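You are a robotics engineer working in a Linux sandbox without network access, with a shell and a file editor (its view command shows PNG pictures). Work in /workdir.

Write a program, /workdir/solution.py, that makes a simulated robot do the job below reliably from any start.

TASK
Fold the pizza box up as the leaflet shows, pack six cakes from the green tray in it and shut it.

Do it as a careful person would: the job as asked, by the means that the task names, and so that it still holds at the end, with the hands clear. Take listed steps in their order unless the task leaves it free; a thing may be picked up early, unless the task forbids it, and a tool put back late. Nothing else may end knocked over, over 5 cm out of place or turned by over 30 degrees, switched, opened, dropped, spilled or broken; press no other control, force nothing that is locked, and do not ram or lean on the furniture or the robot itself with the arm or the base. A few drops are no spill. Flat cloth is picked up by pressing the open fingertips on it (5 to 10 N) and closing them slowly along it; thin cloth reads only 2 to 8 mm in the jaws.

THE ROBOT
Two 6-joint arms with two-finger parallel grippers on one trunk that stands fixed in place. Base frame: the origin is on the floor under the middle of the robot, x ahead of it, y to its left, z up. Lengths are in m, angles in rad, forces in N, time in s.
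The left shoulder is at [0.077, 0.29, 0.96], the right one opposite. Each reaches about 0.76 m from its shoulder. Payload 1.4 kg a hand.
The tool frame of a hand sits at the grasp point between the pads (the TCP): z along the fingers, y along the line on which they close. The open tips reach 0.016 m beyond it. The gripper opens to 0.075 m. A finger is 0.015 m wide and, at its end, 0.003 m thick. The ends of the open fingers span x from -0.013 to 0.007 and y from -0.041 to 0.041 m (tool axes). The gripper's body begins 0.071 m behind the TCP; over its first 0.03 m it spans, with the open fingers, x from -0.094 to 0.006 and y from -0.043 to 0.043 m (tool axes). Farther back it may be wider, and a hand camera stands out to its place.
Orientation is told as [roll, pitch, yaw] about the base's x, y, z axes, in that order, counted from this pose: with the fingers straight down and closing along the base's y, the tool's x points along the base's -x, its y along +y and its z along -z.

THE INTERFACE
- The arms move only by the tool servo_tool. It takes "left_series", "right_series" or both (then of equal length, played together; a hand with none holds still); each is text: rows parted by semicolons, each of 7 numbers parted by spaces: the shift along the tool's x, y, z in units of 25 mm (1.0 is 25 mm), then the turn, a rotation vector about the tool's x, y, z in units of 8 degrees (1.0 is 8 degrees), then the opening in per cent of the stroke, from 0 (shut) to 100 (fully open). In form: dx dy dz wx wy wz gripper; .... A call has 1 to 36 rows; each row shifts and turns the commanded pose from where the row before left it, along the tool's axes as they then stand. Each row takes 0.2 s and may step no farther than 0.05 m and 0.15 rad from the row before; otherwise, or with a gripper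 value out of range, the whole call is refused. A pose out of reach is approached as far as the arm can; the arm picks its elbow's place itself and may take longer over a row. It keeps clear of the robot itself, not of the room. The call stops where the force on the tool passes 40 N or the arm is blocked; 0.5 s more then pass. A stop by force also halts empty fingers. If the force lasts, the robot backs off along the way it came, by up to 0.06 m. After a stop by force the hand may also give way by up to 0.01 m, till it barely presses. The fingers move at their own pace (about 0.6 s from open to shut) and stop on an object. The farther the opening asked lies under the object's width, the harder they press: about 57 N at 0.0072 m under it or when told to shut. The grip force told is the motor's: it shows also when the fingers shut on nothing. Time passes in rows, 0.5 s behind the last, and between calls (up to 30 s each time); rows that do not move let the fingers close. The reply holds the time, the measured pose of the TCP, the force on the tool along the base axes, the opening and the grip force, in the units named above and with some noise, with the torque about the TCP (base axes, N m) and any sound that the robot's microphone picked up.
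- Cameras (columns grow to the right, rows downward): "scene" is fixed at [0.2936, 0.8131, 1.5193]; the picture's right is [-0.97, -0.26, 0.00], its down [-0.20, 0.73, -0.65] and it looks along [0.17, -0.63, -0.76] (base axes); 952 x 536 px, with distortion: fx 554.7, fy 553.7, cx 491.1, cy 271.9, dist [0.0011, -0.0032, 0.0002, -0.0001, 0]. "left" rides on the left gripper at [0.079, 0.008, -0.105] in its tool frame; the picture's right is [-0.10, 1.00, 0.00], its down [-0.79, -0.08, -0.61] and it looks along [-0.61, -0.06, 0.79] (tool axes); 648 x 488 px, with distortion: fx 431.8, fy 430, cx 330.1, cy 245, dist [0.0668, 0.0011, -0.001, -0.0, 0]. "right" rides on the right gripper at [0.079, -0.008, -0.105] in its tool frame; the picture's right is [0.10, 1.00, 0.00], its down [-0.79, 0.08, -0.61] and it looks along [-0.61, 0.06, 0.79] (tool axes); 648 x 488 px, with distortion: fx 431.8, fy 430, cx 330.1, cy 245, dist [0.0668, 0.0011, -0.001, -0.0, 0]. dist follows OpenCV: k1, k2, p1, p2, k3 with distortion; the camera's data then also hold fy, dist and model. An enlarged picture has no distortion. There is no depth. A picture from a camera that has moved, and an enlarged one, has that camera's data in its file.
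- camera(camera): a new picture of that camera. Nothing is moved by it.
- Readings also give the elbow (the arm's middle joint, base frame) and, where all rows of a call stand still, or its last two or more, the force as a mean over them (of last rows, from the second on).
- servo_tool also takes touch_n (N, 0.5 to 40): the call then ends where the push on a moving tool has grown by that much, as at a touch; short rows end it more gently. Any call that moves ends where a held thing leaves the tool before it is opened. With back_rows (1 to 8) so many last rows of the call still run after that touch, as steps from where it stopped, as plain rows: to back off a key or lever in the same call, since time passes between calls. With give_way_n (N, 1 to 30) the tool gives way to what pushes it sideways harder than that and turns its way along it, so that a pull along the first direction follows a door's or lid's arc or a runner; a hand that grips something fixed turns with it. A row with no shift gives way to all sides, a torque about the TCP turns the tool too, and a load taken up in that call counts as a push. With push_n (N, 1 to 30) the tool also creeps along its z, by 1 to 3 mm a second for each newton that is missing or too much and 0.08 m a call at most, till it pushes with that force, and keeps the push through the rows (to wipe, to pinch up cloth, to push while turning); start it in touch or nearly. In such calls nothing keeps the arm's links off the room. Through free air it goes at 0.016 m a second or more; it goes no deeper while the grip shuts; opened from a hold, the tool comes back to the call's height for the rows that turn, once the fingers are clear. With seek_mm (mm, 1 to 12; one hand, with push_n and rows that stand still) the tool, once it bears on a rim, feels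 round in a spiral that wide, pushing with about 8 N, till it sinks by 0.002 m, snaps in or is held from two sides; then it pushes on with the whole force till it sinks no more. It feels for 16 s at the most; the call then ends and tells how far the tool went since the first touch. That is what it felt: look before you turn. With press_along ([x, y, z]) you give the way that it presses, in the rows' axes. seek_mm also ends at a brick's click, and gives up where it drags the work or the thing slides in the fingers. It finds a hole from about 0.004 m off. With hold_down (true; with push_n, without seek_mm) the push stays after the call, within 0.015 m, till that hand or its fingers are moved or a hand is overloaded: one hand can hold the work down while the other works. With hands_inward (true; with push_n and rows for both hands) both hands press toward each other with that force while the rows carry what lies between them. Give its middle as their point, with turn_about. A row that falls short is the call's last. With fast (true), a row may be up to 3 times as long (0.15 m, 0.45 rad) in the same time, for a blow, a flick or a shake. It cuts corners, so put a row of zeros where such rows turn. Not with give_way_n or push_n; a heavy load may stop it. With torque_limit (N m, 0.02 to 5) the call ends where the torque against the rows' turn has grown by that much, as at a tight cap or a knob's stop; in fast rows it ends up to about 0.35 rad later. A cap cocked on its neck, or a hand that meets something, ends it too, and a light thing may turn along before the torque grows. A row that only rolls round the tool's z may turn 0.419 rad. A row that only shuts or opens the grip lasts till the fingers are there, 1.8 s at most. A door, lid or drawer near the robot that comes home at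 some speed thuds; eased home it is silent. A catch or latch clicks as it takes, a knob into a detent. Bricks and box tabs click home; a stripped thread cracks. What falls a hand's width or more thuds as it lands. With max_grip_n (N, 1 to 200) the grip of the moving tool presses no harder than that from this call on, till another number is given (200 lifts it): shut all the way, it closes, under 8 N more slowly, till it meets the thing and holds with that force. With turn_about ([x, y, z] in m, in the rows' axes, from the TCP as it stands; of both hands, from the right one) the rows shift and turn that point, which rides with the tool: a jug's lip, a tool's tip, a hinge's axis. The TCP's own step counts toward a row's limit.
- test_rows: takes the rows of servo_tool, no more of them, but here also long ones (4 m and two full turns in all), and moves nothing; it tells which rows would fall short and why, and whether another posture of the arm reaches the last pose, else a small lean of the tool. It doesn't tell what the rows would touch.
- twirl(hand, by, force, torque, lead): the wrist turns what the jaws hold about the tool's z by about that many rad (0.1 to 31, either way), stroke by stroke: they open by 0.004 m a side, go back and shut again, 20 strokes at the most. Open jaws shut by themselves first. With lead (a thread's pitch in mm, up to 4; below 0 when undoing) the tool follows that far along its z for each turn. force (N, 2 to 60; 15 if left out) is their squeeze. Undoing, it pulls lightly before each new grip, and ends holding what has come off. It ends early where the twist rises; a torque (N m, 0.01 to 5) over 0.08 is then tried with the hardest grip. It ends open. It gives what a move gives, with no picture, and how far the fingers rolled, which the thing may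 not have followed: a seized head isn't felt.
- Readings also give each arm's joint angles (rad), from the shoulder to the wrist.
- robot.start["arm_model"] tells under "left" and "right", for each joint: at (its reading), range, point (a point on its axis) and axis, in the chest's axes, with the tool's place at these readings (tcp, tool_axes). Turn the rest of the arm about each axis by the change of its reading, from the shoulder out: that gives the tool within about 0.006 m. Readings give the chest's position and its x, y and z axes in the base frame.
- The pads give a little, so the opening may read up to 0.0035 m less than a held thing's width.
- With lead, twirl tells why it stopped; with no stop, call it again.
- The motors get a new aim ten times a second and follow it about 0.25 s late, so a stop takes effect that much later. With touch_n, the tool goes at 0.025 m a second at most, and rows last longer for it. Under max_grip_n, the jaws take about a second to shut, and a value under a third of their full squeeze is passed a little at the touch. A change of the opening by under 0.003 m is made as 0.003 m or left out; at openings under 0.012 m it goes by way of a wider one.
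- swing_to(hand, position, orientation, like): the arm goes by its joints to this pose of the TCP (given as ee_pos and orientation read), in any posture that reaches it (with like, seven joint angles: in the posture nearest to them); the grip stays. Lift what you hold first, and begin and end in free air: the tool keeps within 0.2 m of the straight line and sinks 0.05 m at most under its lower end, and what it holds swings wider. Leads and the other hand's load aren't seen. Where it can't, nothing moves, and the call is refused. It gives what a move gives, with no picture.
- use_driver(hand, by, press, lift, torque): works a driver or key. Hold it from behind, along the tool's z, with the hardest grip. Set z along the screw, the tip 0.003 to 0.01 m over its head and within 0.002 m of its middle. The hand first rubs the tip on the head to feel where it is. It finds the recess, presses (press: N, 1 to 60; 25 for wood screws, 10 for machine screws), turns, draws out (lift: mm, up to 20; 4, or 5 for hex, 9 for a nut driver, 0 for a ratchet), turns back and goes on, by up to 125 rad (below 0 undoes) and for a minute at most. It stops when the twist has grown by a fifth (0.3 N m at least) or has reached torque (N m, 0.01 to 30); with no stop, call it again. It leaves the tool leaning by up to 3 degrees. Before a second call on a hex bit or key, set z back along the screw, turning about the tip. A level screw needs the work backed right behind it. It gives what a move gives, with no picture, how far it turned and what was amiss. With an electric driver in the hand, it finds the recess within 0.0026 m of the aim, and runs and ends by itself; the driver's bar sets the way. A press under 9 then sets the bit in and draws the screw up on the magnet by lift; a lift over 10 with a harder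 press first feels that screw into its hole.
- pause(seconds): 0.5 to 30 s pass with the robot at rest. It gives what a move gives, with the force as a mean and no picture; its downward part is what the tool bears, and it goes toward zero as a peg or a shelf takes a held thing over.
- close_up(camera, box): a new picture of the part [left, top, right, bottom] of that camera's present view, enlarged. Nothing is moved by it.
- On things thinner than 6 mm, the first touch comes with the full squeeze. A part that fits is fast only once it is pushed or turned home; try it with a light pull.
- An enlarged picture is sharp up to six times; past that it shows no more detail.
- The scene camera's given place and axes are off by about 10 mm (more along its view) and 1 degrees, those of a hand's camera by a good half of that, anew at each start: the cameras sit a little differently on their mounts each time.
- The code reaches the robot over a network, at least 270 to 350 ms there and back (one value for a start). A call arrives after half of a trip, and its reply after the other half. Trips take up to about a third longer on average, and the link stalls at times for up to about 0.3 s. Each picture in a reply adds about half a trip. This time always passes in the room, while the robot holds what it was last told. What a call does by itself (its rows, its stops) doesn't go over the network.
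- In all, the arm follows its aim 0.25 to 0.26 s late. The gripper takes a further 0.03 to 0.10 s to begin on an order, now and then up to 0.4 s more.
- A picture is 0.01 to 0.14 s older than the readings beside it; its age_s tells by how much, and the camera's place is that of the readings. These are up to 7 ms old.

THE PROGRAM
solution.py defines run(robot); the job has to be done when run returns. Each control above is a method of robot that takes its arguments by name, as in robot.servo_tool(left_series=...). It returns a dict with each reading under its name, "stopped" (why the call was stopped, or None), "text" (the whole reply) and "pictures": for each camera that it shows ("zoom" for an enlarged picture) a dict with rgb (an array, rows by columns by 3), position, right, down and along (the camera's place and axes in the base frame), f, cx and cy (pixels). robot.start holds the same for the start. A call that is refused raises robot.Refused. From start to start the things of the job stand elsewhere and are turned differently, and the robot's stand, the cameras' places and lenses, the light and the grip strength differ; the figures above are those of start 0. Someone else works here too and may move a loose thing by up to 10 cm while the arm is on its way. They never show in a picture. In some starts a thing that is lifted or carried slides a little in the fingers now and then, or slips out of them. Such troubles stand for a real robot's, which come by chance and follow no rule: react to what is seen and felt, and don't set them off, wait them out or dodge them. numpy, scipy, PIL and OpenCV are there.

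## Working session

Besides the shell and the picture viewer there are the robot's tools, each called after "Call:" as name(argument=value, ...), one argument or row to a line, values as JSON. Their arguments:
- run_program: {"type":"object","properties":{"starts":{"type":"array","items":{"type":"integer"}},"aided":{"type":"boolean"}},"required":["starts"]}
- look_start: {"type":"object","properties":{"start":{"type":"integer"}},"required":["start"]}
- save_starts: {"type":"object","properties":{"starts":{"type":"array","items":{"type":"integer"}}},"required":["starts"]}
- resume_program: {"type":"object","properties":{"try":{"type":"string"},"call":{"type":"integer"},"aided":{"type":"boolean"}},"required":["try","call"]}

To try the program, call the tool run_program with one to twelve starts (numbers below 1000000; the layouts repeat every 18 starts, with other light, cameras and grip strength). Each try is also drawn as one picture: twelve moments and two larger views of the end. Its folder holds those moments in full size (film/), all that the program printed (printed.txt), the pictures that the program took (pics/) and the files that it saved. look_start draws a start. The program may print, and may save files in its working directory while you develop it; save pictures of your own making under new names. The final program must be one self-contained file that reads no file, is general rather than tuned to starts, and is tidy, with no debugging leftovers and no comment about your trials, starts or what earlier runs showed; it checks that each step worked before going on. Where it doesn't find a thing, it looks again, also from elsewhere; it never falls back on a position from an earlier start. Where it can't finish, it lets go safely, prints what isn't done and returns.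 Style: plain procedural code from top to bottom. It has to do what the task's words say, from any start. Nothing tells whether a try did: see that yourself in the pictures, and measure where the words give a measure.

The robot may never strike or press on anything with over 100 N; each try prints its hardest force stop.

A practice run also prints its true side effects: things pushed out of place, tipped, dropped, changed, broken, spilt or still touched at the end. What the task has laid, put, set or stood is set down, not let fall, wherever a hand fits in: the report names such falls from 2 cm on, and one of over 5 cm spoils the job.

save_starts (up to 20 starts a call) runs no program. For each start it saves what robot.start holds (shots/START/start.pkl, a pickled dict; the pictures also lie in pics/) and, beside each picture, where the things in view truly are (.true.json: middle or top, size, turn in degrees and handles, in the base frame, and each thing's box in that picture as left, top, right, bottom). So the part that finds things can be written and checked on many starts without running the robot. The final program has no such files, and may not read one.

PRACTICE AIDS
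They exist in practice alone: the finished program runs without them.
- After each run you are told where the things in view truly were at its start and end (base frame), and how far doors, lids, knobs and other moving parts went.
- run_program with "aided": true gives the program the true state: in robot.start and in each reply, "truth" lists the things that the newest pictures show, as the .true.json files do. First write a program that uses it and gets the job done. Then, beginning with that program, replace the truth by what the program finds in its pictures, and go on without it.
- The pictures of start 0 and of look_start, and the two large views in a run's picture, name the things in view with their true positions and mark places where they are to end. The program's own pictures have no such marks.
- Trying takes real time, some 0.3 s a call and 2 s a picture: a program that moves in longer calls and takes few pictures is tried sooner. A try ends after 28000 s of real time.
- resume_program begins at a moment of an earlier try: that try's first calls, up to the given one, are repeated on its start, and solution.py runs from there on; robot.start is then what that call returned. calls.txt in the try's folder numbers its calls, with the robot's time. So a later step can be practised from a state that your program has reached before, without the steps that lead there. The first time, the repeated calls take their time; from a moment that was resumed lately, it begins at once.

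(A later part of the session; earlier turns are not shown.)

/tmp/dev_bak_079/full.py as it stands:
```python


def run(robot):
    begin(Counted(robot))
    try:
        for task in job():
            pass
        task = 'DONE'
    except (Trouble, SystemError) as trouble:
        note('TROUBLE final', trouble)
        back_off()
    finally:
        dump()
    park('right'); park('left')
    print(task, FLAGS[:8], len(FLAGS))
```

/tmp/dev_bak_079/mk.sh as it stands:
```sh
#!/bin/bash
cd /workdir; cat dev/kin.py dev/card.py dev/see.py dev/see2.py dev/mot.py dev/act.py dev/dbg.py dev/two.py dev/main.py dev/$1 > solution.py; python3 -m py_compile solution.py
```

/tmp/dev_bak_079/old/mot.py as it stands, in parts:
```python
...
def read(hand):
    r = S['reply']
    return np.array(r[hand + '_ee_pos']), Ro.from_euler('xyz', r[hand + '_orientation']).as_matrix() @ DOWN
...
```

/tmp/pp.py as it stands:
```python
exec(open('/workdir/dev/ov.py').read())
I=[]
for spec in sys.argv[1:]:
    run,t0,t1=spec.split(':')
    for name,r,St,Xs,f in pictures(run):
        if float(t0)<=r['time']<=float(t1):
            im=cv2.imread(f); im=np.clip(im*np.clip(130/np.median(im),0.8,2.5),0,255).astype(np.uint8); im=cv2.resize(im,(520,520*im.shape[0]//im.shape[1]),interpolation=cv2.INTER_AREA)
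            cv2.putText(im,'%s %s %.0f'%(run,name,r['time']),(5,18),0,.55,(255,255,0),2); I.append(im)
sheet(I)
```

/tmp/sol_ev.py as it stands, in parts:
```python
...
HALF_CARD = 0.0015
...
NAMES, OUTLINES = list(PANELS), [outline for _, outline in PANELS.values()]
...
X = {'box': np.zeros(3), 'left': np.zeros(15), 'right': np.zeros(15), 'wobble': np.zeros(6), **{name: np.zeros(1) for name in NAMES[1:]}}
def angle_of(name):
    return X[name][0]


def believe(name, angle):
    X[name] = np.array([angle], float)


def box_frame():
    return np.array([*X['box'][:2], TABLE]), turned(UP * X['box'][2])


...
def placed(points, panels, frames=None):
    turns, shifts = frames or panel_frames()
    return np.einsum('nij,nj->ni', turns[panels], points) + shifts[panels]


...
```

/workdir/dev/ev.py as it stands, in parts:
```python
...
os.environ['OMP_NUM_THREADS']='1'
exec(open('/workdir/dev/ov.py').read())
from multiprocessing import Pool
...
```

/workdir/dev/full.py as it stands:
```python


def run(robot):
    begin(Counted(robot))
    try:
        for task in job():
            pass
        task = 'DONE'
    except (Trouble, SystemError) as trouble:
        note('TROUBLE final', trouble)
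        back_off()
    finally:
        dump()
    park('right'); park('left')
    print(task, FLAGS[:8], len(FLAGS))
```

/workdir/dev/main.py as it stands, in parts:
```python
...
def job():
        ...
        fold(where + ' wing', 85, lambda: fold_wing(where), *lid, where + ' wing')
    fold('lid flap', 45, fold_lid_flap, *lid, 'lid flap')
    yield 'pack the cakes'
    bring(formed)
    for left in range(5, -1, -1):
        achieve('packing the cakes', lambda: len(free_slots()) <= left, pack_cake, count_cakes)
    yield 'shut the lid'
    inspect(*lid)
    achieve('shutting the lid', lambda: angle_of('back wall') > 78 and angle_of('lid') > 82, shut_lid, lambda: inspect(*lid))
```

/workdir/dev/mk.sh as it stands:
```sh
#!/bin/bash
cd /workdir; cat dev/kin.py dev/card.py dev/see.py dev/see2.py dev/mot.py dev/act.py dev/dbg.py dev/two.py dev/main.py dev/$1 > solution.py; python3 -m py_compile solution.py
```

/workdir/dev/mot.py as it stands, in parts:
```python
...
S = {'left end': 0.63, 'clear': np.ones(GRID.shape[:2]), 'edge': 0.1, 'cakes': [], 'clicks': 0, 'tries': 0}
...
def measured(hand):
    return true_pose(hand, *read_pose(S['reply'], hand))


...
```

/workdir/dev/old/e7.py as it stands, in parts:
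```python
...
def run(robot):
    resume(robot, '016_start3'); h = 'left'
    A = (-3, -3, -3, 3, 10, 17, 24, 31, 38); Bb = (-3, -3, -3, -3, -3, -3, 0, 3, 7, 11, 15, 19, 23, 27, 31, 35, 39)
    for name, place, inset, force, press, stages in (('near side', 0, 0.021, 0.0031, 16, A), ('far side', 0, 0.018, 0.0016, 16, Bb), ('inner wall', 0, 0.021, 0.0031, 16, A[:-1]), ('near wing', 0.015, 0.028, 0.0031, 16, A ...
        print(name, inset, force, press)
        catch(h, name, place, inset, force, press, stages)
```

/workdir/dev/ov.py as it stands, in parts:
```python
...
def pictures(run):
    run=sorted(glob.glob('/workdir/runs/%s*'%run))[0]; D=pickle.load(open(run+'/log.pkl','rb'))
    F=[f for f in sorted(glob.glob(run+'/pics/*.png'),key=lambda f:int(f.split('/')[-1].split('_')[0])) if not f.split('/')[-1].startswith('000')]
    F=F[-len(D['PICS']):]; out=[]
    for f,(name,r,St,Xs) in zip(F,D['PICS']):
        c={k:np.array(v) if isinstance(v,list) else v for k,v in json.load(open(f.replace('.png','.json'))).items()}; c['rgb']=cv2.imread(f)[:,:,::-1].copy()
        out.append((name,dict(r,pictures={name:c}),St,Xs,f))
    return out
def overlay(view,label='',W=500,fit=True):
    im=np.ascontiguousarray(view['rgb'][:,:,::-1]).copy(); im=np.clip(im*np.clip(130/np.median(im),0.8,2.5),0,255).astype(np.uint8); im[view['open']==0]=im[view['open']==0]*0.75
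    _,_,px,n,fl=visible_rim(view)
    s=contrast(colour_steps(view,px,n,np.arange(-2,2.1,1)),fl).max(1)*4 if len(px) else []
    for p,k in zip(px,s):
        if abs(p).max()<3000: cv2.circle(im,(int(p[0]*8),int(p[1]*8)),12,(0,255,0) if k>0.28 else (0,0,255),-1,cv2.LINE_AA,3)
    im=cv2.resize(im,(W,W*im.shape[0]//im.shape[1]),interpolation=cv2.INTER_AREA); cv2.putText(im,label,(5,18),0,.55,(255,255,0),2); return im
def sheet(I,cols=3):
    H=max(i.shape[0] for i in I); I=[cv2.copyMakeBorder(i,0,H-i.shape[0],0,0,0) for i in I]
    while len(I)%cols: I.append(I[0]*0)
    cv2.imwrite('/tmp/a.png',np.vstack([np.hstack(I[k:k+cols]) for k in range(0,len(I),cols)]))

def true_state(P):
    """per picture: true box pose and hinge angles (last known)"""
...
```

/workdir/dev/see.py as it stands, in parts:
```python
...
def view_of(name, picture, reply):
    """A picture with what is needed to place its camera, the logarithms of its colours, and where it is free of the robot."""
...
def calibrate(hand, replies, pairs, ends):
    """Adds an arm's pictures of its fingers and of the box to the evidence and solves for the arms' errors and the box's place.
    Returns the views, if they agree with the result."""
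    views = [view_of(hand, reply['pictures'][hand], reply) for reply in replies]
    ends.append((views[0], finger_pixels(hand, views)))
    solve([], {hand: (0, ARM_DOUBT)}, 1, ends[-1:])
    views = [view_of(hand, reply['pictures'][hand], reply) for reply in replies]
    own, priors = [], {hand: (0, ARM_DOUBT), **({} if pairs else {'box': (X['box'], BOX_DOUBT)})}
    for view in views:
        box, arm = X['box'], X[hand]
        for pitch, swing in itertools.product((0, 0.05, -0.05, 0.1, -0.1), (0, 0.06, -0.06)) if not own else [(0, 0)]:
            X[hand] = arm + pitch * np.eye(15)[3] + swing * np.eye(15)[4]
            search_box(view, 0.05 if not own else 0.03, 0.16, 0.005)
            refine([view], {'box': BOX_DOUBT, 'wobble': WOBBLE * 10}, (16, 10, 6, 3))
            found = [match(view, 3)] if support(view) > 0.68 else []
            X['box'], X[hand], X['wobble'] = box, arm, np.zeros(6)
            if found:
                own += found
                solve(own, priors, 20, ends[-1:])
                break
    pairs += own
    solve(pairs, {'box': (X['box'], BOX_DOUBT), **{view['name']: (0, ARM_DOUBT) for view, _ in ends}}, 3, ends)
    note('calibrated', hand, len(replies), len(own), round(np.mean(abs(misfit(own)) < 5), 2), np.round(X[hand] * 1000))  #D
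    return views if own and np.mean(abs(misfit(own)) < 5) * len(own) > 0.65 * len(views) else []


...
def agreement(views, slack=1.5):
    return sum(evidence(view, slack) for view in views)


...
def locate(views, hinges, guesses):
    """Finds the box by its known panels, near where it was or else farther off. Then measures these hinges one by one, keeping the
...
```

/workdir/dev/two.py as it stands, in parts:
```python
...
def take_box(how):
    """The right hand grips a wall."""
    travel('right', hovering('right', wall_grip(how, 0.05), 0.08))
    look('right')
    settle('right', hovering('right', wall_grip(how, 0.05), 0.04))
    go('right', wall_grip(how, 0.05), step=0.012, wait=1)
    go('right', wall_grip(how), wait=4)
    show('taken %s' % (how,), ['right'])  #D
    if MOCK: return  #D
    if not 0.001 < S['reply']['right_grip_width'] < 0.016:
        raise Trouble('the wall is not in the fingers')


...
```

```bash
cd /workdir; python3 /tmp/pp.py 079_start19:1945:1976 079_start21:1992:2024 079_start22:1845:1877
```

```text
(no output)
```

View /tmp/a.png

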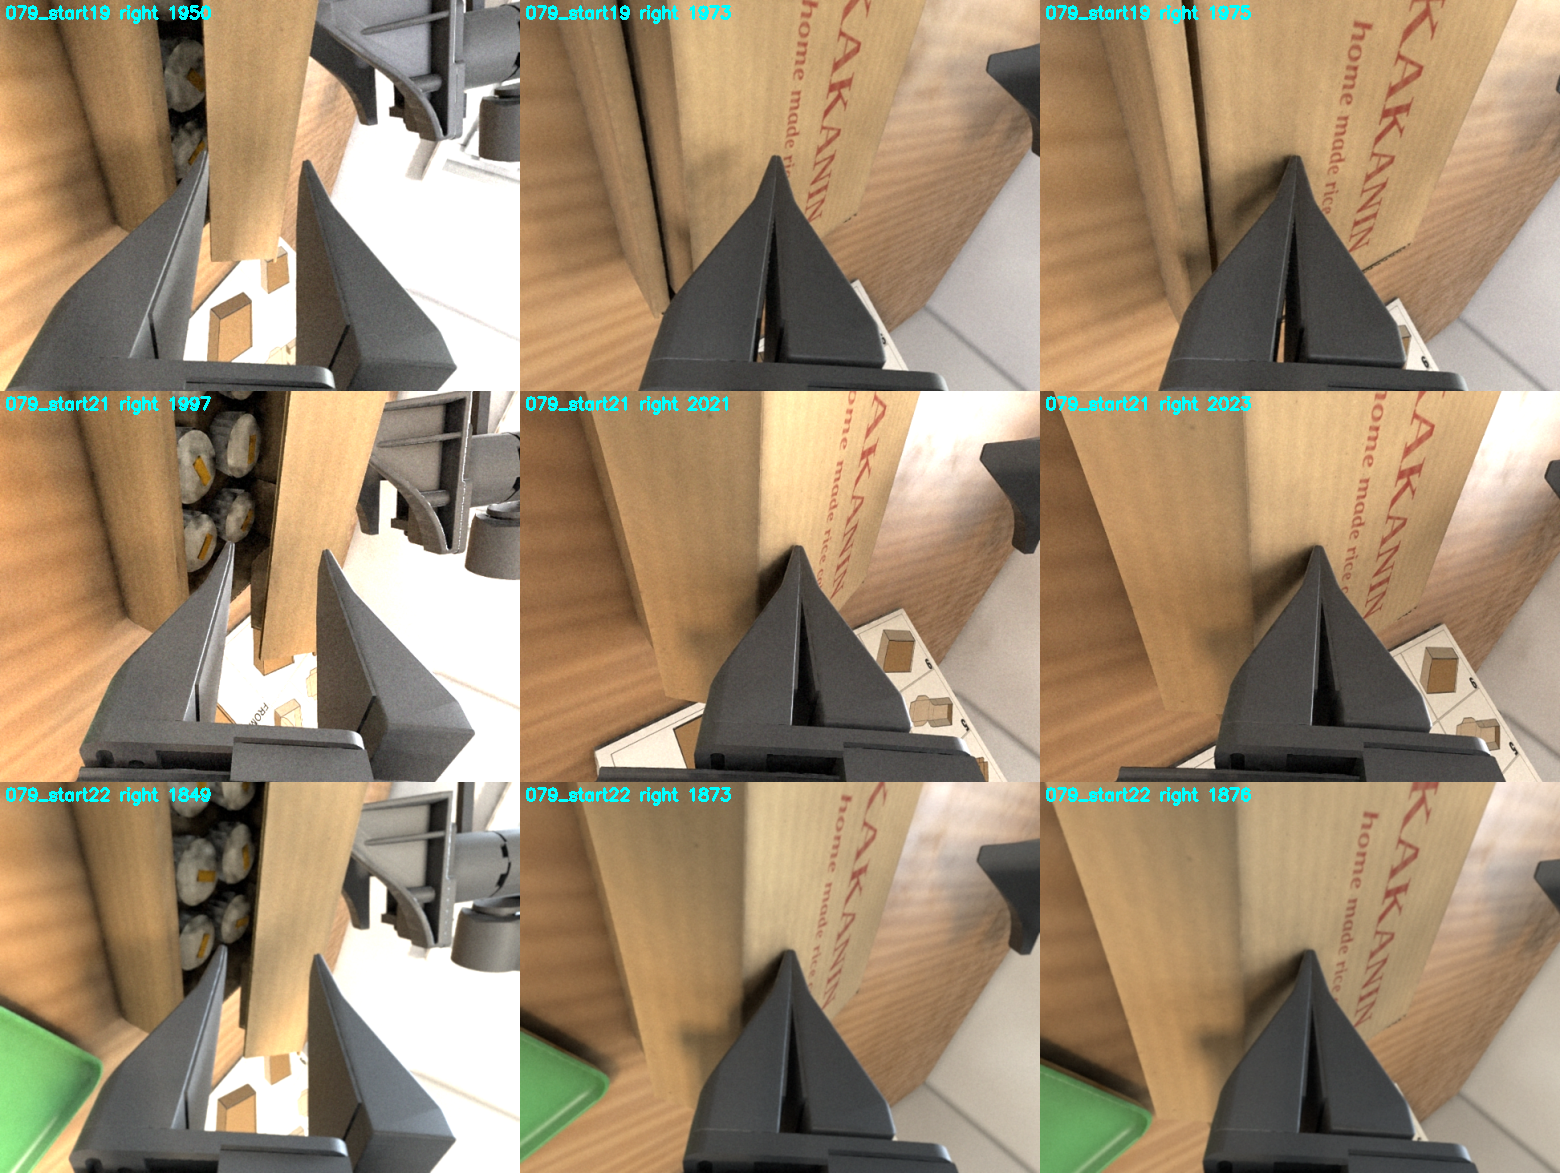

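```bash
cd /workdir; for s in 21 22 20; do echo "#### $s"; grep -B7 -A3 'not in the fingers' runs/079_start$s/dbg.txt | cut -c1-190; done; echo; grep -h '^taken' runs/079_start*/dbg.txt | awk '{print $2,$3,$4,$5,$6,$(NF)}' | sort | uniq -c | sort -k8 | head -50
```

```text
#### 21
grasped 2.2 [-20 134] F[0 2] t=1199 L=95 BW=4
lid t=1204 box 391,173,-3/0 BW=68 L=45 | [-46  47 173] d[-1 -4 -2] r[2 1 0] F[-3  4 -4] g2 | [-25  18  -5] d[-6 -3 -8] r[-1  1  0] F[-1 -6 25] g0
locate ('back wall', 'lid') [0.88]
  seen [391. 170.  -3.] err [ 4.9 -0.5  0.1] WT 86/92 IW 92/87 BW 26/27 L 54/53
=== folding the near wing try 0 t=1236 call 408 real 1293 cpu 124
  look 0.91 [267] err [ 3.2  0.1 -0.2] [ 2.4 -1.2 -0.4]
taken ('near side', -0.045, -1, -20) t=1278 box 404,206,-4/0 NS=92 BW=28 | [-86 -31  51] d[15 14 25] r[-2 -3 -1] F[-1 -4 13] g0
TROUBLE the wall is not in the fingers
locate ('back wall', 'lid', 'near wing') [0.91]
  seen [384. 186.  -2.] err [ 5.  -1.7 -0. ] WT 86/92 IW 92/87 BW 24/28 L 56/52 NW 2/1
=== folding the near wing try 1 t=1296 call 422 real 1394 cpu 152
#### 22
  look 0.94 [228] err [0.9 0.5 0.9] [ 0.2 -0.8  0.2]
taken ('near side', 0.0, -1, -10) t=1418 box 374,100,58/0 LF=-1 BW=32 | [-102    1   23] d[-1  1 -2] r[0 0 0] F[ 0 -1  2] g2
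moved to [410. 128.   0.] t=1424 box 403,123,0/0  | [-105    0   23] d[-4  0 -2] r[0 1 0] F[ 0 -1  8] g2
locate () [0.96]
  seen [408. 127.   0.] err [4.  0.8 0.2] IW 90/96
  look 0.88 [455] err [2.4 0.6 0.1] [ 1.4 -0.4 -0.3]
taken ('near side', -0.045, -1, -40) t=1450 box 421,173,-2/0  | [-83 -22  57] d[19 23 29] r[ 5 -4  0] F[ 0 -2  6] g0
TROUBLE the wall is not in the fingers
locate ('back wall', 'lid', 'lid flap') [-0.24 -0.41  0.8 ]
  seen [425. 176.  -1.] err [2.7 0.2 1.2] IW 90/96 BW 34/31 L 40/44 LF 2/-1
=== folding the lid flap try 1 t=1473 call 477 real 1631 cpu 207
#### 20
grasped 2.4 [-21 136] F[0 3] t=1275 box 426,153,4/0 LF=-2 L=96 BW=4
lid t=1279 BW=70 L=42 | [-46  45 179] d[-1 -8 -1] r[1 1 0] F[-2  5 -4] g2 | [-25  19  -4] d[-6 -1 -7] r[-1  1  0] F[-1 -5 23] g0
locate ('back wall', 'lid') [0.86]
  seen [425. 160.   5.] err [4.8 1.1 1.3] WT 91/80 IW 89/99 BW 26/25 L 53/53
=== folding the near wing try 0 t=1310 call 440 real 1413 cpu 139
  look 0.80 [212] err [3.2 1.5 0.9] [ 2.  -0.8 -0.5]
taken ('near side', -0.045, -1, -20) t=1347 box 443,197,4/0 WT=82 IW=97 BW=26 | [-80 -28  53] d[22 17 27] r[-2 -4 -1] F[ 0 -2 14] g0
TROUBLE the wall is not in the fingers
locate ('back wall', 'lid', 'near wing') [0.86]
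  seen [425. 185.   5.] err [4.5 3.1 1. ] WT 91/86 BW 27/26 L 50/51 NW 3/1
=== folding the near wing try 1 t=1368 call 454 real 1539 cpu 167

      1 ('near side', -0.02, -1, -10) g2
      1 ('near side', -0.02, -1, -20) g2
      1 ('near side', -0.045, -1, -40) g0
      1 ('near side', 0.0, -1, -20) g2
      1 ('near side', 0.0, -1, -30) g2
      1 ('near side', 0.03, -1, -30) g2
      2 ('near side', -0.045, -1, -20) g0
      3 ('near side', -0.045, -1, 0) g2
      3 ('near side', 0.0, 1, -10) g2
      4 ('near side', -0.045, -1, -10) g2
      5 ('near side', -0.02, -1, 0) g2
      5 ('near side', -0.045, -1, -40) g2
      5 ('near side', 0.0, -1, -10) g2
      6 ('near side', -0.02, -1, -40) g2
     10 ('near side', -0.02, 1, 0) g2
     17 ('near side', -0.045, -1, -20) g2
```

```bash
cd /workdir; grep -v '^locate\|^  look' runs/079_start33/dbg.txt | awk '/=== folding the near side/{n++} n>=2' | cut -c1-175 | grep -v '^table\|^edge\|^off\|^grip' | head -90
```

```text
=== folding the near side try 0 t=247 call 94 real 263 cpu 36
plan 0.34 right [-0.045, -1.0, -42.0] room68/102 m0.25 | hold [ 55 -10] lean15 m0.27 apart56 card18 F-18
half [24 34] F[8 0] t=282 NS=61
reached 146 F12 [-31  21] F[ 3 12] t=318 box 418,287,15/0 NFE=-30 NS=147
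  seen [418. 287.  15.] err [-0.7 -0.7 -0.1] NS 90/88 NFE -14/-14 NBE -14/-14
=== folding the far side try 0 t=339 call 115 real 343 cpu 44
plan 0.35 left [-0.015, 1.0, -12.0] room81/79 m0.20 | hold [-55 -60] lean28 m0.36 apart56 card7 F-10
half [31 32] F[ 7 -1] t=372 box 414,288,17/0 FS=48
reached 146 F15 [-32  22] F[ 5 13] t=408 FS=148 FFE=-32 FBE=-32
  seen [414. 289.  17.] err [-1.5 -0.7 -0. ] FS 89/88 FFE -14/-16 FBE -16/-16
=== bring [405. 307.   0.] 0.062 -> 0.000 try 0 t=429 call 135 real 419 cpu 52
plan 0.81 left [0.0] room80/110 m0.62 | hold [ -40 -110] lean15 m0.26 apart211 card17 F-11
dragged to [405. 307.   0.] t=458 box 408,308,5/0  | [ 34 275   3] d[-2  4  0] r[1 1 0] F[-6 -1  6] g0 | [-77 -73   2] d[ 2 -2 -1] r[-1 -1  0] F[ 2 -2  6] g0
  seen [408. 308.   4.] err [-0.9 -0.5 -0.6] 
=== folding the near front ear try 0 t=476 call 152 real 459 cpu 57
plan 0.38 left ['near front ear', 0.0, 140.0, 84.0] room36/146 m0.64 | hold [  30 -170] lean31 m0.25 apart60 card18 F-11
peak t=504 NFE=139 IW=2 WT=2 NS=84 FW=-5 NBE=-14 | [-78 -53  31] d[ 4 -1  3] r[ 0 -1  0] F[ 1 -2 -3] g2 | [  26 -168   -2] d[-6  0 -5] r[0 1 0] F[ 2  2 13] g0
  seen [407. 308.   4.] err [-1.6 -0.8 -0.6] NS 91/88 NFE 82/83
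=== folding the far front ear try 0 t=543 call 176 real 524 cpu 63
plan 0.39 left ['far front ear', 12.0, 140.0, 84.0] room100/48 m0.25 | hold [ -70 -170] lean28 m0.98 apart87 card17 F-11
peak t=575 box 408,309,5/1 FFE=139 FS=85 IW=2 WT=2 FW=-5 | [ 78 -50  33] d[ 0 -3  3] r[0 0 2] F[ 1  0 -1] g2 | [ -78 -171    0] d[-7 -2 -3] r[-1  0  1] F[-1  1 14] g0
  seen [409. 309.   5.] err [-1.4 -1.1 -0.5] FS 88/88 FFE 82/83
=== folding the front wall try 0 t=615 call 200 real 591 cpu 68
plan 0.36 left ['far', 0.025, 1.0, 15.0] room125/56 m0.17 | hold [  0 -99] lean31 m0.21 apart84 card17 F-9
tipped t=643 box 411,290,5/40 FW=40 FFE=85 | [103 -18  95] d[1 3 2] r[0 0 0] F[-2  3 -2] g2
  seen [408. 311.   5.] err [-2.5 -0.2 -0.4] FW 9/8
=== folding the front wall try 0 t=665 call 218 real 635 cpu 74
SHIFT 0.26 [408. 311.   5.] [408. 281.   5.]
taken ('near side', -0.02, -1, -40) t=711 box 409,310,5/0 NS=90 FW=8 FFE=82 | [-101  -19   27] d[ 0  1 -1] r[0 0 0] F[-2 -3  0] g2
moved to [408. 281.   5.] t=714 box 406,289,6/1 BW=-1 | [-105  -15   25] d[-3  5 -3] r[1 0 1] F[2 5 8] g2
  seen [408. 288.   6.] err [ 0.7 -0.7 -0. ] 
plan 0.35 right [-0.02, 1.0, 42.0] room46/56 m0.09 | hold [-40  25] lean33 m0.91 apart62 card13 F-18
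half [78 67] F[7 0] t=763 IW=7 WT=8 FW=36
reached 92 F2 [-4 98] F[ 7 -2] t=768 NS=84 FW=88 NFE=89 FFE=89
  seen [404. 288.   6.] err [-3.4 -0.9  0. ] FW 45/43 NS 91/84
=== bring [390. 233.  -6.] 0.112 -> 0.039 try 0 t=787 call 253 real 831 cpu 122
taken ('near side', -0.045, -1, -40) t=808 box 407,288,7/0 NFE=87 NS=90 | [-101  -44   28] d[0 1 0] r[ 0  0 -1] F[-1 -1  0] g2
moved to [390. 233.  -6.] t=811 box 396,237,-5/1  | [-104  -43   27] d[-2  2 -1] r[0 0 0] F[1 2 7] g2
  seen [394. 233.  -5.] err [-1.9 -3.6 -0.4] 
=== rolling over the front wall try 0 t=828 call 268 real 872 cpu 125
plan 0.34 right [0.0, 1.0, 48.0] room14/136 m0.12 | hold [ 0 40] lean30 m0.71 apart57 card15 F-18
roll 30 [38 91] F[4 0] t=852 box 395,236,-5/0 FW=71 NS=86 FS=83 FFE=86
roll 30 [ 0 98] F[4 0] t=854 IW=4 WT=5 FW=90 NFE=90 FFE=90
roll 30 [-12  95] F[7 1] t=855 IW=12 WT=14 NFE=91
roll 30 [-28  84] F[6 4] t=857 IW=13 WT=36 NFE=94 FFE=93
roll 30 [-37  72] F[3 6] t=859 WT=71 NFE=97 FFE=98 FS=86
roll 30 [ 9 93] F[-3 -1] t=861 IW=1 WT=34 FW=51 NFE=84
roll 30 [-17  66] F[1 0] t=862 FW=47 FFE=83
roll 36 [-15  30] F[2 0] t=864 box 395,235,-5/0 
roll 55 [-13   9] F[-5  1] t=866 FW=16 NFE=83
roll 55 [-11   8] F[-6  4] t=868 FW=11
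roll 43 [-8  7] F[2 4] t=869 FW=8
roll 27 [-7  6] F[0 3] t=872 FW=6
roll 27 [-7  7] F[-4  5] t=872 
plan 0.19 right [0.0, 48.0] room32/156 m0.37 | hold [ 80 -79] lean20 m0.50 apart40 card20 F-21
open t=876 FW=19 | [  1 -74  17] d[ 1 -3 -5] r[0 1 0] F[ 0 -3  0] g25
pressed t=892  | [ 57 -53   2] d[-23  26 -54] r[10  5  0] F[-1  1 11] g0 | [  1 -73  17] d[ 1 -2 -5] r[0 1 0] F[ 0 -2  0] g25
shut clicks 0 t=909 FW=17 NFE=85 | [ 59 -64  10] d[-21  15 -46] r[6 5 0] F[1 0 0] g0 | [ -4 -83  11] d[ -4  -4 -11] r[-1  1  1] F[1 3 3] g0
eased clicks 0 t=913  | [ 58 -53   2] d[-22  26 -54] r[9 5 0] F[ 2  0 10] g0 | [ -4 -84  11] d[ -4  -5 -12] r[-1  2  1] F[1 2 3] g0
slipped clicks 0 t=915 FW=13 NFE=83
shut clicks 0 t=919 box 394,235,-5/0 FW=17 NS=87 | [ 60 -64  11] d[-20  15 -45] r[6 5 0] F[0 0 0] g0 | [ -5 -85  11] d[ -5  -6 -11] r[-1  2  1] F[2 4 2] g0
eased clicks 0 t=923  | [ 59 -53   2] d[-21  26 -54] r[10  5  0] F[ 1 -1 10] g0 | [ -5 -85  11] d[ -5  -6 -11] r[-1  2  1] F[2 4 2] g0
slipped clicks 0 t=925 FW=12
shut clicks 0 t=929 FW=19 | [ 60 -64  10] d[-20  15 -46] r[6 5 0] F[ 0  2 -2] g0 | [ -5 -85  11] d[ -5  -6 -11] r[-1  2  1] F[0 1 2] g0
eased clicks 0 t=933  | [ 59 -53   2] d[-21  26 -54] r[9 5 0] F[ 0  0 11] g0 | [ -5 -85  11] d[ -5  -6 -11] r[-1  2  1] F[0 1 4] g0
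slipped clicks 0 t=935 FW=12
shut clicks 0 t=940 FW=19 | [ 60 -64   9] d[-20  15 -47] r[6 5 0] F[ 1  0 -1] g0 | [ -6 -86  11] d[ -6  -7 -11] r[-1  2  1] F[1 1 3] g0
eased clicks 0 t=943  | [ 59 -54   2] d[-21  25 -54] r[9 5 0] F[ 1  0 11] g0 | [ -6 -86  11] d[ -6  -7 -11] r[-1  2  1] F[0 1 3] g0
slipped clicks 0 t=946 box 393,234,-5/0 FW=12 NFE=81
  seen [392. 233.  -5.] err [-1.8 -1.3 -0.5] FW 27/19 WT -3/33 FS 90/85 FFE 90/82 NFE 90/81 FBE -18/-15 NBE -13/-14
=== rolling over the front wall try 1 t=967 call 323 real 998 cpu 141
AGAIN rolling over the front wall
plan 0.33 right [0.0, 1.0, 48.0] room12/134 m0.12 | hold [ 0 40] lean30 m0.72 apart57 card15 F-18
roll 30 [52 86] F[4 1] t=998 WT=36 FW=44
roll 30 [-10 111] F[-1  0] t=1000 WT=34 FW=30 NFE=83 NS=84
roll 30 [-29  96] F[5 0] t=1002 
roll 30 [-32  64] F[5 1] t=1003 
roll 30 [-29  37] F[ 3 -2] t=1005 
roll 30 [ 9 92] F[-4 -1] t=1007 
roll 30 [-17  65] F[5 0] t=1008 
roll 36 [-15  29] F[6 0] t=1010 
roll 55 [-13   9] F[-4 -1] t=1012 FW=17
roll 55 [-12   8] F[-5  4] t=1014 FW=11
roll 43 [-8  6] F[2 5] t=1015 FW=8
roll 28 [-7  6] F[0 4] t=1017 
roll 25 [-6  7] F[0 4] t=1018 FW=7
plan 0.20 right [0.0, 48.0] room31/159 m0.38 | hold [ 80 -79] lean20 m0.49 apart38 card20 F-21
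open t=1022 FW=19 | [ -3 -74  16] d[-3 -3 -6] r[-1  1  0] F[-1 -2 -1] g25
pressed t=1037  | [ 57 -52   2] d[-23  27 -54] r[10  5  0] F[ 2  1 11] g0 | [ -2 -74  17] d[-2 -3 -6] r[-1  1  0] F[-1  0  1] g25
shut clicks 0 t=1055 NFE=85 | [ 59 -64  10] d[-21  15 -46] r[6 5 0] F[ 0 -1 -1] g0 | [ -5 -82  10] d[ -5  -3 -12] r[-1  2  1] F[0 3 3] g0
```

```bash
cd /workdir; cat /tmp/calls.py; python3 /tmp/calls.py 079_start21 1262 1282 right; python3 /tmp/calls.py 079_start22 1440 1452 right; python3 /tmp/calls.py 079_start20 1335 1349 right; python3 /tmp/pp.py 079_start21:1260:1290 079_start22:1435:1462 079_start20:1330:1360
```

```text
import glob,sys
exec(open('/workdir/solution.py').read()); exec(open('/workdir/dev/rl.py').read())
run,t0,t1=sys.argv[1],float(sys.argv[2]),float(sys.argv[3])
L,P=load(run)
for r,a,b in L:
    if 'sent' in r and t0<=r['time']<=t1:
        X.update(r['X']); s='%d t%.1f'%(-r['call'],r['time'])
        for i,h in enumerate(HANDS):
            m=read_pose(r,h); aim=r['aims'][i]
            if len(sys.argv)>4 and h not in sys.argv[4]: continue
            s+=' | sent%s read%s d%s F%s g%.0f'%(joints(h,*r['sent'][i])[0].round(2),np.delete(np.round(r[h+'_joint angles'],2),2),np.round((true_pose(h,*m)[0]-aim[0])*1000),np.round(r[h+'_wrist_force']),r[h+'_grip_width']*1000)
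        print(s, (r['stopped'] or '')[11:60])
409 t1266.9 | sent[-0.53  0.01  1.91  1.23  0.    0.06] read[-0.45 -0.05  1.86  1.31  1.68  0.13] d[-7.  3. 28.] F[ 1. -1. -0.] g75 
410 t1271.6 | sent[ 1.04  0.66  1.44  0.74  0.18 -0.43] read[ 1.06  0.72  1.42  0.8   1.45 -0.42] d[-11.  -9. -29.] F[-1. -1. -0.] g50 
412 t1274.1 | sent[ 1.06  0.75  1.43  0.64  0.16 -0.39] read[ 1.07  0.77  1.42  0.72  1.45 -0.39] d[ -6. -12. -10.] F[-1. -4.  5.] g50 
413 t1276.0 | sent[ 1.07  0.9   1.29  0.64  0.16 -0.38] read[ 1.08  0.87  1.26  0.74  1.47 -0.38] d[ 9.  6. 25.] F[-3. -6. 15.] g50 
414 t1278.3 | sent[ 1.07  0.9   1.29  0.64  0.16 -0.38] read[ 1.08  0.88  1.24  0.71  1.48 -0.38] d[16. 14. 25.] F[-1. -4. 13.] g0 
415 t1280.2 | sent[ 1.08  0.88  1.24  0.71  0.09 -0.38] read[ 1.08  0.88  1.24  0.7   1.48 -0.38] d[2. 2. 1.] F[ 0. -2. 13.] g14 
464 t1443.9 | sent[ 0.76  0.37  2.09  0.22  0.51 -0.69] read[ 0.76  0.36  2.09  0.23  1.07 -0.68] d[-2. -4. -4.] F[-1. -2.  1.] g50 
466 t1446.3 | sent[ 0.82  0.49  2.04  0.1   0.46 -0.62] read[ 0.81  0.48  2.05  0.12  1.09 -0.63] d[ 0. -2. -0.] F[-1. -2.  2.] g50 
467 t1448.2 | sent[ 0.87  0.62  1.97  0.02  0.44 -0.57] read[ 0.86  0.58  1.96 -0.01  1.11 -0.59] d[17. 20. 28.] F[-1. -3.  8.] g50 
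468 t1450.5 | sent[ 0.87  0.62  1.97  0.02  0.44 -0.57] read[ 0.86  0.58  1.95 -0.03  1.11 -0.58] d[19. 23. 29.] F[ 0. -2.  6.] g0 
441 t1340.6 | sent[ 0.91  0.69  1.39  0.8   0.26 -0.73] read[ 0.94  0.75  1.38  0.85  1.37 -0.72] d[-12.  -7. -30.] F[ 0. -1. -0.] g50 
443 t1343.0 | sent[ 0.94  0.77  1.43  0.69  0.24 -0.69] read[ 0.95  0.78  1.39  0.78  1.38 -0.68] d[ -7. -15.  -9.] F[-0. -2.  8.] g50 
444 t1344.8 | sent[ 0.97  0.92  1.25  0.69  0.23 -0.66] read[ 0.97  0.89  1.22  0.81  1.4  -0.66] d[ 8.  5. 26.] F[-4. -7. 15.] g50 
445 t1347.0 | sent[ 0.97  0.92  1.25  0.69  0.23 -0.66] read[ 0.97  0.89  1.2   0.74  1.42 -0.66] d[20. 19. 27.] F[ 0. -2. 14.] g0 
446 t1348.8 | sent[ 0.97  0.89  1.2   0.74  0.16 -0.66] read[ 0.98  0.9   1.2   0.74  1.41 -0.66] d[-2.  2. -3.] F[-2. -3. 13.] g14 
```

View /tmp/a.png

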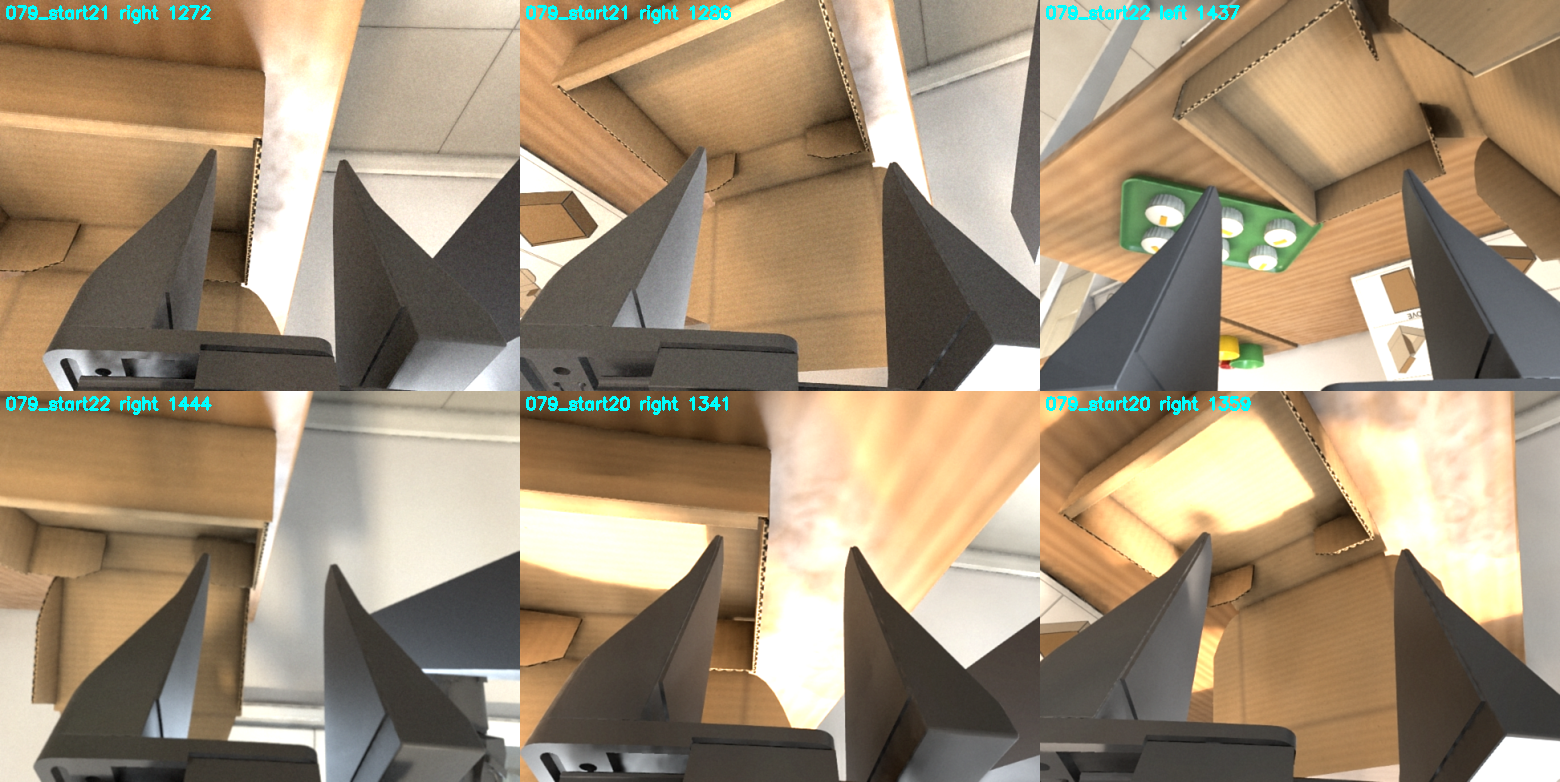

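```bash
cd /workdir; for d in runs/079_start* runs/078_start*; do echo -n "${d#runs/} "; awk '/=== rolling over the front wall try 0/{p=1} /^open/{if(p)exit} p' $d/dbg.txt | grep '^plan\|^roll\|SHIFT' | awk '/^SHIFT/{printf "%s ",$0} /^plan/{if(!n++)printf "%s %s%s%s %s| ",$2,$4,$5,$6,$8} /^roll/{k++; if(k>=5&&k<=8){s=$0; sub(/F\[.*t=[0-9]+/,"",s); sub(/roll [0-9]+/,"",s); gsub(/ (N|F)(FE|S|BE)=-?[0-9]+/,"",s); gsub(/box [^ ]+/,"",s); printf "%s;",s}}'; echo; done | tr -s ' ' | cut -c1-230
```

```text
079_start19 0.47 [-0.015,1.0,24.0] m0.28| [-46 65] WT=67; [10 93] IW=3 WT=40 FW=66; [-21 81] WT=49 FW=85; [-37 64] IW=11 WT=68 FW=90;
079_start20 0.47 [-0.015,1.0,24.0] m0.29| [-46 63] WT=67; [10 94] IW=3 WT=39 FW=66; [-25 81] IW=5 WT=50 FW=85; [-40 61] IW=10 WT=72 FW=89;
079_start21 0.47 [-0.03,1.0,24.0] m0.31| [-45 62] WT=68; [ 9 93] IW=3 WT=40 FW=66; [-24 82] WT=50 FW=84; [-39 62] IW=10 WT=71 FW=90;
079_start22 0.47 [-0.03,1.0,24.0] m0.32| [-46 61] WT=71; [ 7 92] IW=4 WT=43 FW=66; [-26 81] WT=53 FW=84; [-40 62] IW=10 WT=74 FW=89;
079_start23 0.47 [0.0,1.0,30.0] m0.32| [-46 64] WT=70; [10 93] IW=3 WT=41 FW=66; [-22 81] IW=5 WT=53 FW=84; [-37 62] IW=10 WT=75 FW=90;
079_start25 0.47 [-0.015,1.0,24.0] m0.32| [-41 59] WT=72; [11 90] IW=3 WT=43 FW=66; [-23 79] WT=52 FW=86; [-36 59] IW=10 WT=75 FW=90;
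079_start27 0.47 [-0.03,1.0,24.0] m0.30| [-42 61] WT=72; [ 9 92] IW=3 WT=42 FW=68; [-26 82] IW=5 WT=55 FW=84; [-40 60] IW=10 WT=77 FW=90;
079_start28 0.47 [-0.015,1.0,30.0] m0.31| [-45 62] IW=21 WT=62; [10 92] IW=9 WT=36 FW=66; [-20 78] IW=11 WT=44 FW=86; [-35 61] IW=17 WT=66 FW=90;
079_start29 0.46 [-0.015,1.0,30.0] m0.28| [-47 62] WT=66; [13 91] IW=3 WT=38 FW=66; [-18 75] WT=46 FW=87; [-30 61] IW=9 WT=66 FW=90;
079_start32 0.47 [-0.015,1.0,24.0] m0.30| [-45 62] WT=69; [10 93] IW=3 WT=40 FW=67; [-23 81] IW=5 WT=51 FW=84; [-38 61] IW=10 WT=74 FW=89;
079_start33 0.34 [0.0,1.0,48.0] m0.12| [-37 72] WT=71; [ 9 93] IW=1 WT=34 FW=51; [-17 66] FW=47; [-15 30] ;
079_start35 0.48 [-0.03,1.0,18.0] m0.32| [-46 59] WT=71; [11 91] IW=3 WT=41 FW=65; [-25 80] IW=5 WT=52 FW=84; [-39 61] IW=9 WT=73 FW=89;
078_start0 0.37 [-0.03,1.0,48.0] m0.16| [-38 57] WT=76; [11 87] IW=3 WT=45 FW=67; [-23 77] IW=5 WT=60 FW=82; [-30 55] WT=81 IW=8 FW=90;
078_start1 0.38 [-0.03,1.0,48.0] m0.19| [-39 58] WT=77; [13 88] IW=2 WT=43 FW=66; [-22 77] IW=5 WT=58 FW=84; [-29 58] WT=80 IW=8 FW=90;
078_start14 
078_start15 SHIFT 0.25 [414. 299. 9.] [414. 299. 14.] 0.68 [0.0]room123/98m0.42 hold| [-36 86] IW=12 WT=48; [14 82] IW=1 WT=22 FW=51; [-16 56] ; [-25 33] FW=27;
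078_start17 0.34 [-0.03,-1.0,48.0] m0.07| [-36 56] WT=75; [11 88] IW=3 WT=47 FW=68; [-21 75] IW=5 WT=62 FW=81; [-31 54] WT=81 IW=9 FW=90;SHIFT -0.90 [449. 281. -16.] [449. 251. -5.] SHIFT -0.58 [424. 281. -12.] [414. 251. -2.] SHI
078_start3 0.37 [-0.03,-1.0,48.0] m0.16| [-39 53] WT=79; [11 88] IW=3 WT=47 FW=69; [-22 73] IW=5 WT=63 FW=83; [-33 51] WT=85 IW=9 FW=90;SHIFT 0.18 [430. 234. -10.] [430. 234. -5.] 
078_start8 0.26 [-0.03,1.0,48.0] m0.00| [-25 61] WT=69 IW=11; [12 84] IW=3 WT=39 FW=70; [-22 77] IW=4 WT=49 FW=89; [-25 60] WT=72 IW=10 FW=91;
078_start9 0.35 [-0.03,-1.0,48.0] m0.10| [-38 53] WT=80; [10 89] IW=4 WT=50 FW=69; [-22 73] IW=5 WT=65 FW=83; [-32 52] WT=88 IW=9 FW=90;SHIFT 0.10 [420. 247. -9.] [420. 217. -9.] SHIFT -0.18 [420. 254. -11.] [420. 224. -6.] SHIFT 
```

```bash
cd /workdir; for s in 29 23 20; do echo "### $s"; grep -h 'AGAIN\|TROUBLE' runs/079_start$s/dbg.txt | tr '\n' ';'; echo; done; grep -v '^locate\|^  look' runs/079_start29/dbg.txt | awk '/=== folding the front wall/{p=1} /=== rolling/{exit} p' | cut -c1-170; grep -B9 -A1 'AGAIN folding the far side' runs/079_start20/dbg.txt | cut -c1-170; grep -h 'seen' runs/079_start*/dbg.txt | grep -o '[NF][BF]E -\?[0-9]*/[0-9]*' | awk -F'[ /]' '$3>60{d[$1]=d[$1] " " $2 "/" $3} END{for(k in d)print k, d[k]}' | tr ' ' '\n' | uniq | tr '\n' ' '
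```

```text
### 29
AGAIN folding the front wall;AGAIN folding the front wall;AGAIN rolling over the front wall;AGAIN rolling over the front wall;AGAIN rolling over the front wall;TROUBLE final rolling over the front wall;
### 23
AGAIN rolling over the front wall;AGAIN rolling over the front wall;AGAIN rolling over the front wall;TROUBLE stopped in row 3 (left hand): the force on the tool passed its limit at 40 N (the readings are from after the stop); the commanded pose is now the measured one;TROUBLE final rolling over the front wall;
### 20
AGAIN folding the far side;AGAIN folding the far back ear;TROUBLE the wall is not in the fingers;AGAIN folding the near wing;
=== folding the front wall try 0 t=648 call 206 real 649 cpu 70
plan 0.40 left ['near', 0.055, -1.0, -15.0] room101/102 m0.33 | hold [  0 -99] lean31 m0.39 apart53 card15 F-13
grip t=670 box 410,252,-8/0 FW=-0 NBE=1 NS=92 FFE=80 | [-99  56  31] d[0 1 0] r[0 0 0] F[-2  2  3] g2
tipped t=674 box 410,234,-9/41 FW=41 NBE=-1 NFE=88 FFE=81 BW=-2 | [-97   5 115] d[2 3 2] r[ 0  0 -1] F[-2  2 -3] g2
  seen [411. 256.  -9.] err [ 0.  -0.9  0.3] FW 8/8 NBE -43/-11
=== folding the front wall try 0 t=694 call 224 real 695 cpu 75
plan 0.36 right [0.0, -1.0, 42.0] room41/54 m0.11 | hold [-15  25] lean40 m0.85 apart50 card13 F-18
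table [116   4] F[0 8] t=723 box 413,253,-9/0 FW=8 BW=0 NFE=86 NBE=-11 FFE=79
edge [107   6] F[5 0] t=725 
half [65 72] F[2 1] t=729 NS=91 FW=10 NFE=83
reached 95 F2 [-9 97] F[5 0] t=733 FS=85
off [90 64] F[-2 -1] t=736 
  seen [411. 255.  -9.] err [-0.6 -1.2  0.3] FW 9/10 NBE -43/-11
=== folding the front wall try 1 t=754 call 244 real 747 cpu 82
AGAIN folding the front wall
plan 0.36 right [0.0, -1.0, 42.0] room41/53 m0.12 | hold [-15  25] lean40 m0.85 apart50 card13 F-18
table [116   4] F[2 8] t=782 
edge [92 18] F[3 2] t=785 NFE=85
half [60 74] F[2 0] t=789 NFE=83
reached 95 F2 [-10  98] F[4 0] t=793 
off [87 67] F[-4 -2] t=795 
  seen [411. 254.  -9.] err [-1.2 -1.2  0.3] FW 8/9 NBE -43/-11
=== folding the front wall try 2 t=813 call 264 real 821 cpu 88
AGAIN folding the front wall
plan 0.37 right [0.0, -1.0, 42.0] room41/54 m0.13 | hold [-15  25] lean40 m0.85 apart50 card13 F-18
table [115   3] F[1 9] t=842 box 414,252,-9/0 
edge [108   9] F[8 2] t=845 box 414,251,-9/0 
half [72 69] F[6 2] t=848 IW=7 WT=8 FW=40 NS=88 NFE=84
reached 90 F2 [-2 97] F[5 1] t=853 FW=84 NFE=89 FFE=88
off [94 63] F[-2  0] t=856 IW=1 WT=1 FW=42 NFE=84 FFE=80
  seen [410. 253.  -9.] err [-2.6 -1.1  0.3] FW 42/41 NS 94/88 NBE -43/-11
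=== bring [390. 175.  -6.] 0.076 -> 0.010 try 0 t=873 call 284 real 897 cpu 96
taken ('near side', -0.045, -1, -40) t=894 box 413,251,-9/0 NFE=85 | [-101  -42   27] d[ 0  3 -1] r[0 0 0] F[ 0 -1  1] g2
moved to [390. 175.  -6.] t=898 box 394,178,-6/1 BW=-1 | [-99 -40  26] d[ 2  5 -2] r[1 0 0] F[0 5 8] g2
  seen [390. 176.  -5.] err [-2.4 -2.5 -0. ] NS 94/89 NBE -43/-11
plan 0.41 right [-0.045, -1.0, -24.0, -1.0] room30/156 m0.30 | hold [119 -10] lean15 m0.26 apart52 card17 F-18
  look 0.83 [103, 131] err [ 0.8 -0.4  1. ] [-0.3  1.3 -0. ] [ 1.7 -1.7 -0.8]
table [267   1] F[1 7] t=217 box 393,208,13/0 FS=-0 NS=9 FW=1 BW=0
edge [252   0] F[7 2] t=219 
carried [206 134] F[7 0] t=225 box 406,211,13/30 FS=30 NS=24 BW=8
broken r246
locate ('far side',) [1.3]
  seen [391. 213.  14.] err [ 1.6 -0.6  1. ] FS 6/8
=== folding the far side try 1 t=245 call 94 real 270 cpu 39
AGAIN folding the far side
plan 0.41 right [-0.045, -1.0, -24.0, -1.0] room31/179 m0.30 | hold [119 -10] lean30 m0.39 apart50 card17 F-18
FBE  77/78 82/83 82/90 77/79 82/81 82/89 71/74 88/91 80/81 80/86 80/89 80/86 79/81 79/82 82/83 82/88 82/89 86/85 86/87 NBE  95/94 95/90 94/92 93/94 95/94 95/89 96/93 93/94 96/94 96/90 95/94 95/90 98/93 98/92 FFE  80/79 79/79 83/83 80/79 81/82 82/81 81/81 77/78 79/80 78/79 82/83 90/82 90/83 82/83 NFE  83/83 83/88 94/92 94/84 94/85 94/86 86/83 82/83 85/82 83/83 84/83 83/82 82/83 90/81 90/80 90/83 83/83 
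```

```bash
cd /workdir; sh dev/mk.sh full.py; cat > /tmp/over.py <<'E'
exec(open('/workdir/dev/ov.py').read())
def note(*a): pass
def tipvz():
    p=placed(np.array([[0,0.2858,HALF_CARD],[0,0.3288,HALF_CARD],[0,0.3138,HALF_CARD]]),np.array([NAMES.index('lid flap')]*3)); return p
I=[]
for run in sys.argv[1:]:
  P=pictures(run); T=true_state(P)
  for (name,r,St,Xs,f),(b,A,fr) in zip(P,T):
    if 'shut_lid' in r['by'] and name=='right' and r['right_grip_width']>0.02:
        S.update(St); X.update(Xs); S['reply']=r
        believe('back wall',86); believe('lid',66); believe('lid flap',65)
        for w in 'near wing','far wing': believe(w,92)
        v=view_of(name,r['pictures'][name],r); X['right']=S['calibrated','right']
        before=dict(X)
        exec(MODE) if (MODE:=os.environ.get('MODE')) else locate([v],['lid','lid flap'],({},))
        est=tipvz(); e=(X['box']-S['gauge']-b)*[1000,1000,57.3]; a=[angle_of(n) for n in ('back wall','lid','lid flap')]; hand=measured('right')[0]
        I.append(overlay(v,'%s %.0f'%(run,r['time']),W=400)); od=agreement([v])
        X.update(before); X['box']=b+S['gauge']
        for n in ('back wall','lid','lid flap'): believe(n,A[n])
        tr=tipvz(); B=box_frame()[1]
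        print(run,'%.0f'%r['time'],e.round(0),np.round(a),[round(A[n]) for n in ('back wall','lid','lid flap')],'contact err',(B.T@(est[2]-tr[2])*1000).round(0),'%.2f'%(od[0]/od[1]))
sheet(I[:16],4)
E
sed -i '1s/^/import os\n/' /tmp/over.py; OMP_NUM_THREADS=1 python3 /tmp/over.py 079_start19 079_start21 079_start22 079_start28 079_start32 079_start20
```

```text
079_start19 1950 [-6. -2. -3.] [86. 66. 65.] [85, 71, 65] contact err [-10.   2.  11.] -0.32
079_start21 1997 [39. 68. -3.] [86. 73. 61.] [84, 65, 65] contact err [ 45.  50. -26.] 0.90
079_start21 2107 [-14.  -9.   0.] [86. 71. 31.] [90, 65, 34] contact err [-15.  -5.  -4.] 0.81
079_start21 2216 [11.  1.  0.] [86. 66. 69.] [90, 65, 34] contact err [12. 15. -4.] 1.01
079_start21 2323 [ 3. -2.  1.] [86. 39. 58.] [84, 67, 34] contact err [ 3. 41. 51.] 0.77
079_start22 1849 [ 8. -1.  0.] [86. 64. 73.] [84, 66, 66] contact err [ 8. -2. -4.] 0.55
079_start22 1957 [ 1.  0. -3.] [86. 62. 43.] [84, 66, 29] contact err [-3.  1. -2.] 0.71
079_start22 2065 [5. 1. 0.] [86. 60. 21.] [83, 63, 28] contact err [ 5. -1.  4.] 0.57
079_start22 2170 [9. 2. 2.] [86. 60. 49.] [83, 64, 40] contact err [11. -1. -3.] 0.67
079_start28 2032 [-2. -1.  0.] [86. 63. 67.] [83, 64, 66] contact err [-2. -4. -2.] 0.79
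079_start28 2141 [21.  3.  1.] [86. 58. 68.] [83, 64, 38] contact err [22.  6. -5.] 0.54
079_start32 1865 [-11.  -7.   0.] [86. 73. 52.] [85, 72, 65] contact err [-11. -12.  -0.] 0.97
079_start20 2016 [-2. -2.  1.] [86. 72. 62.] [85, 73, 64] contact err [-1. -4. -1.] 0.98
```

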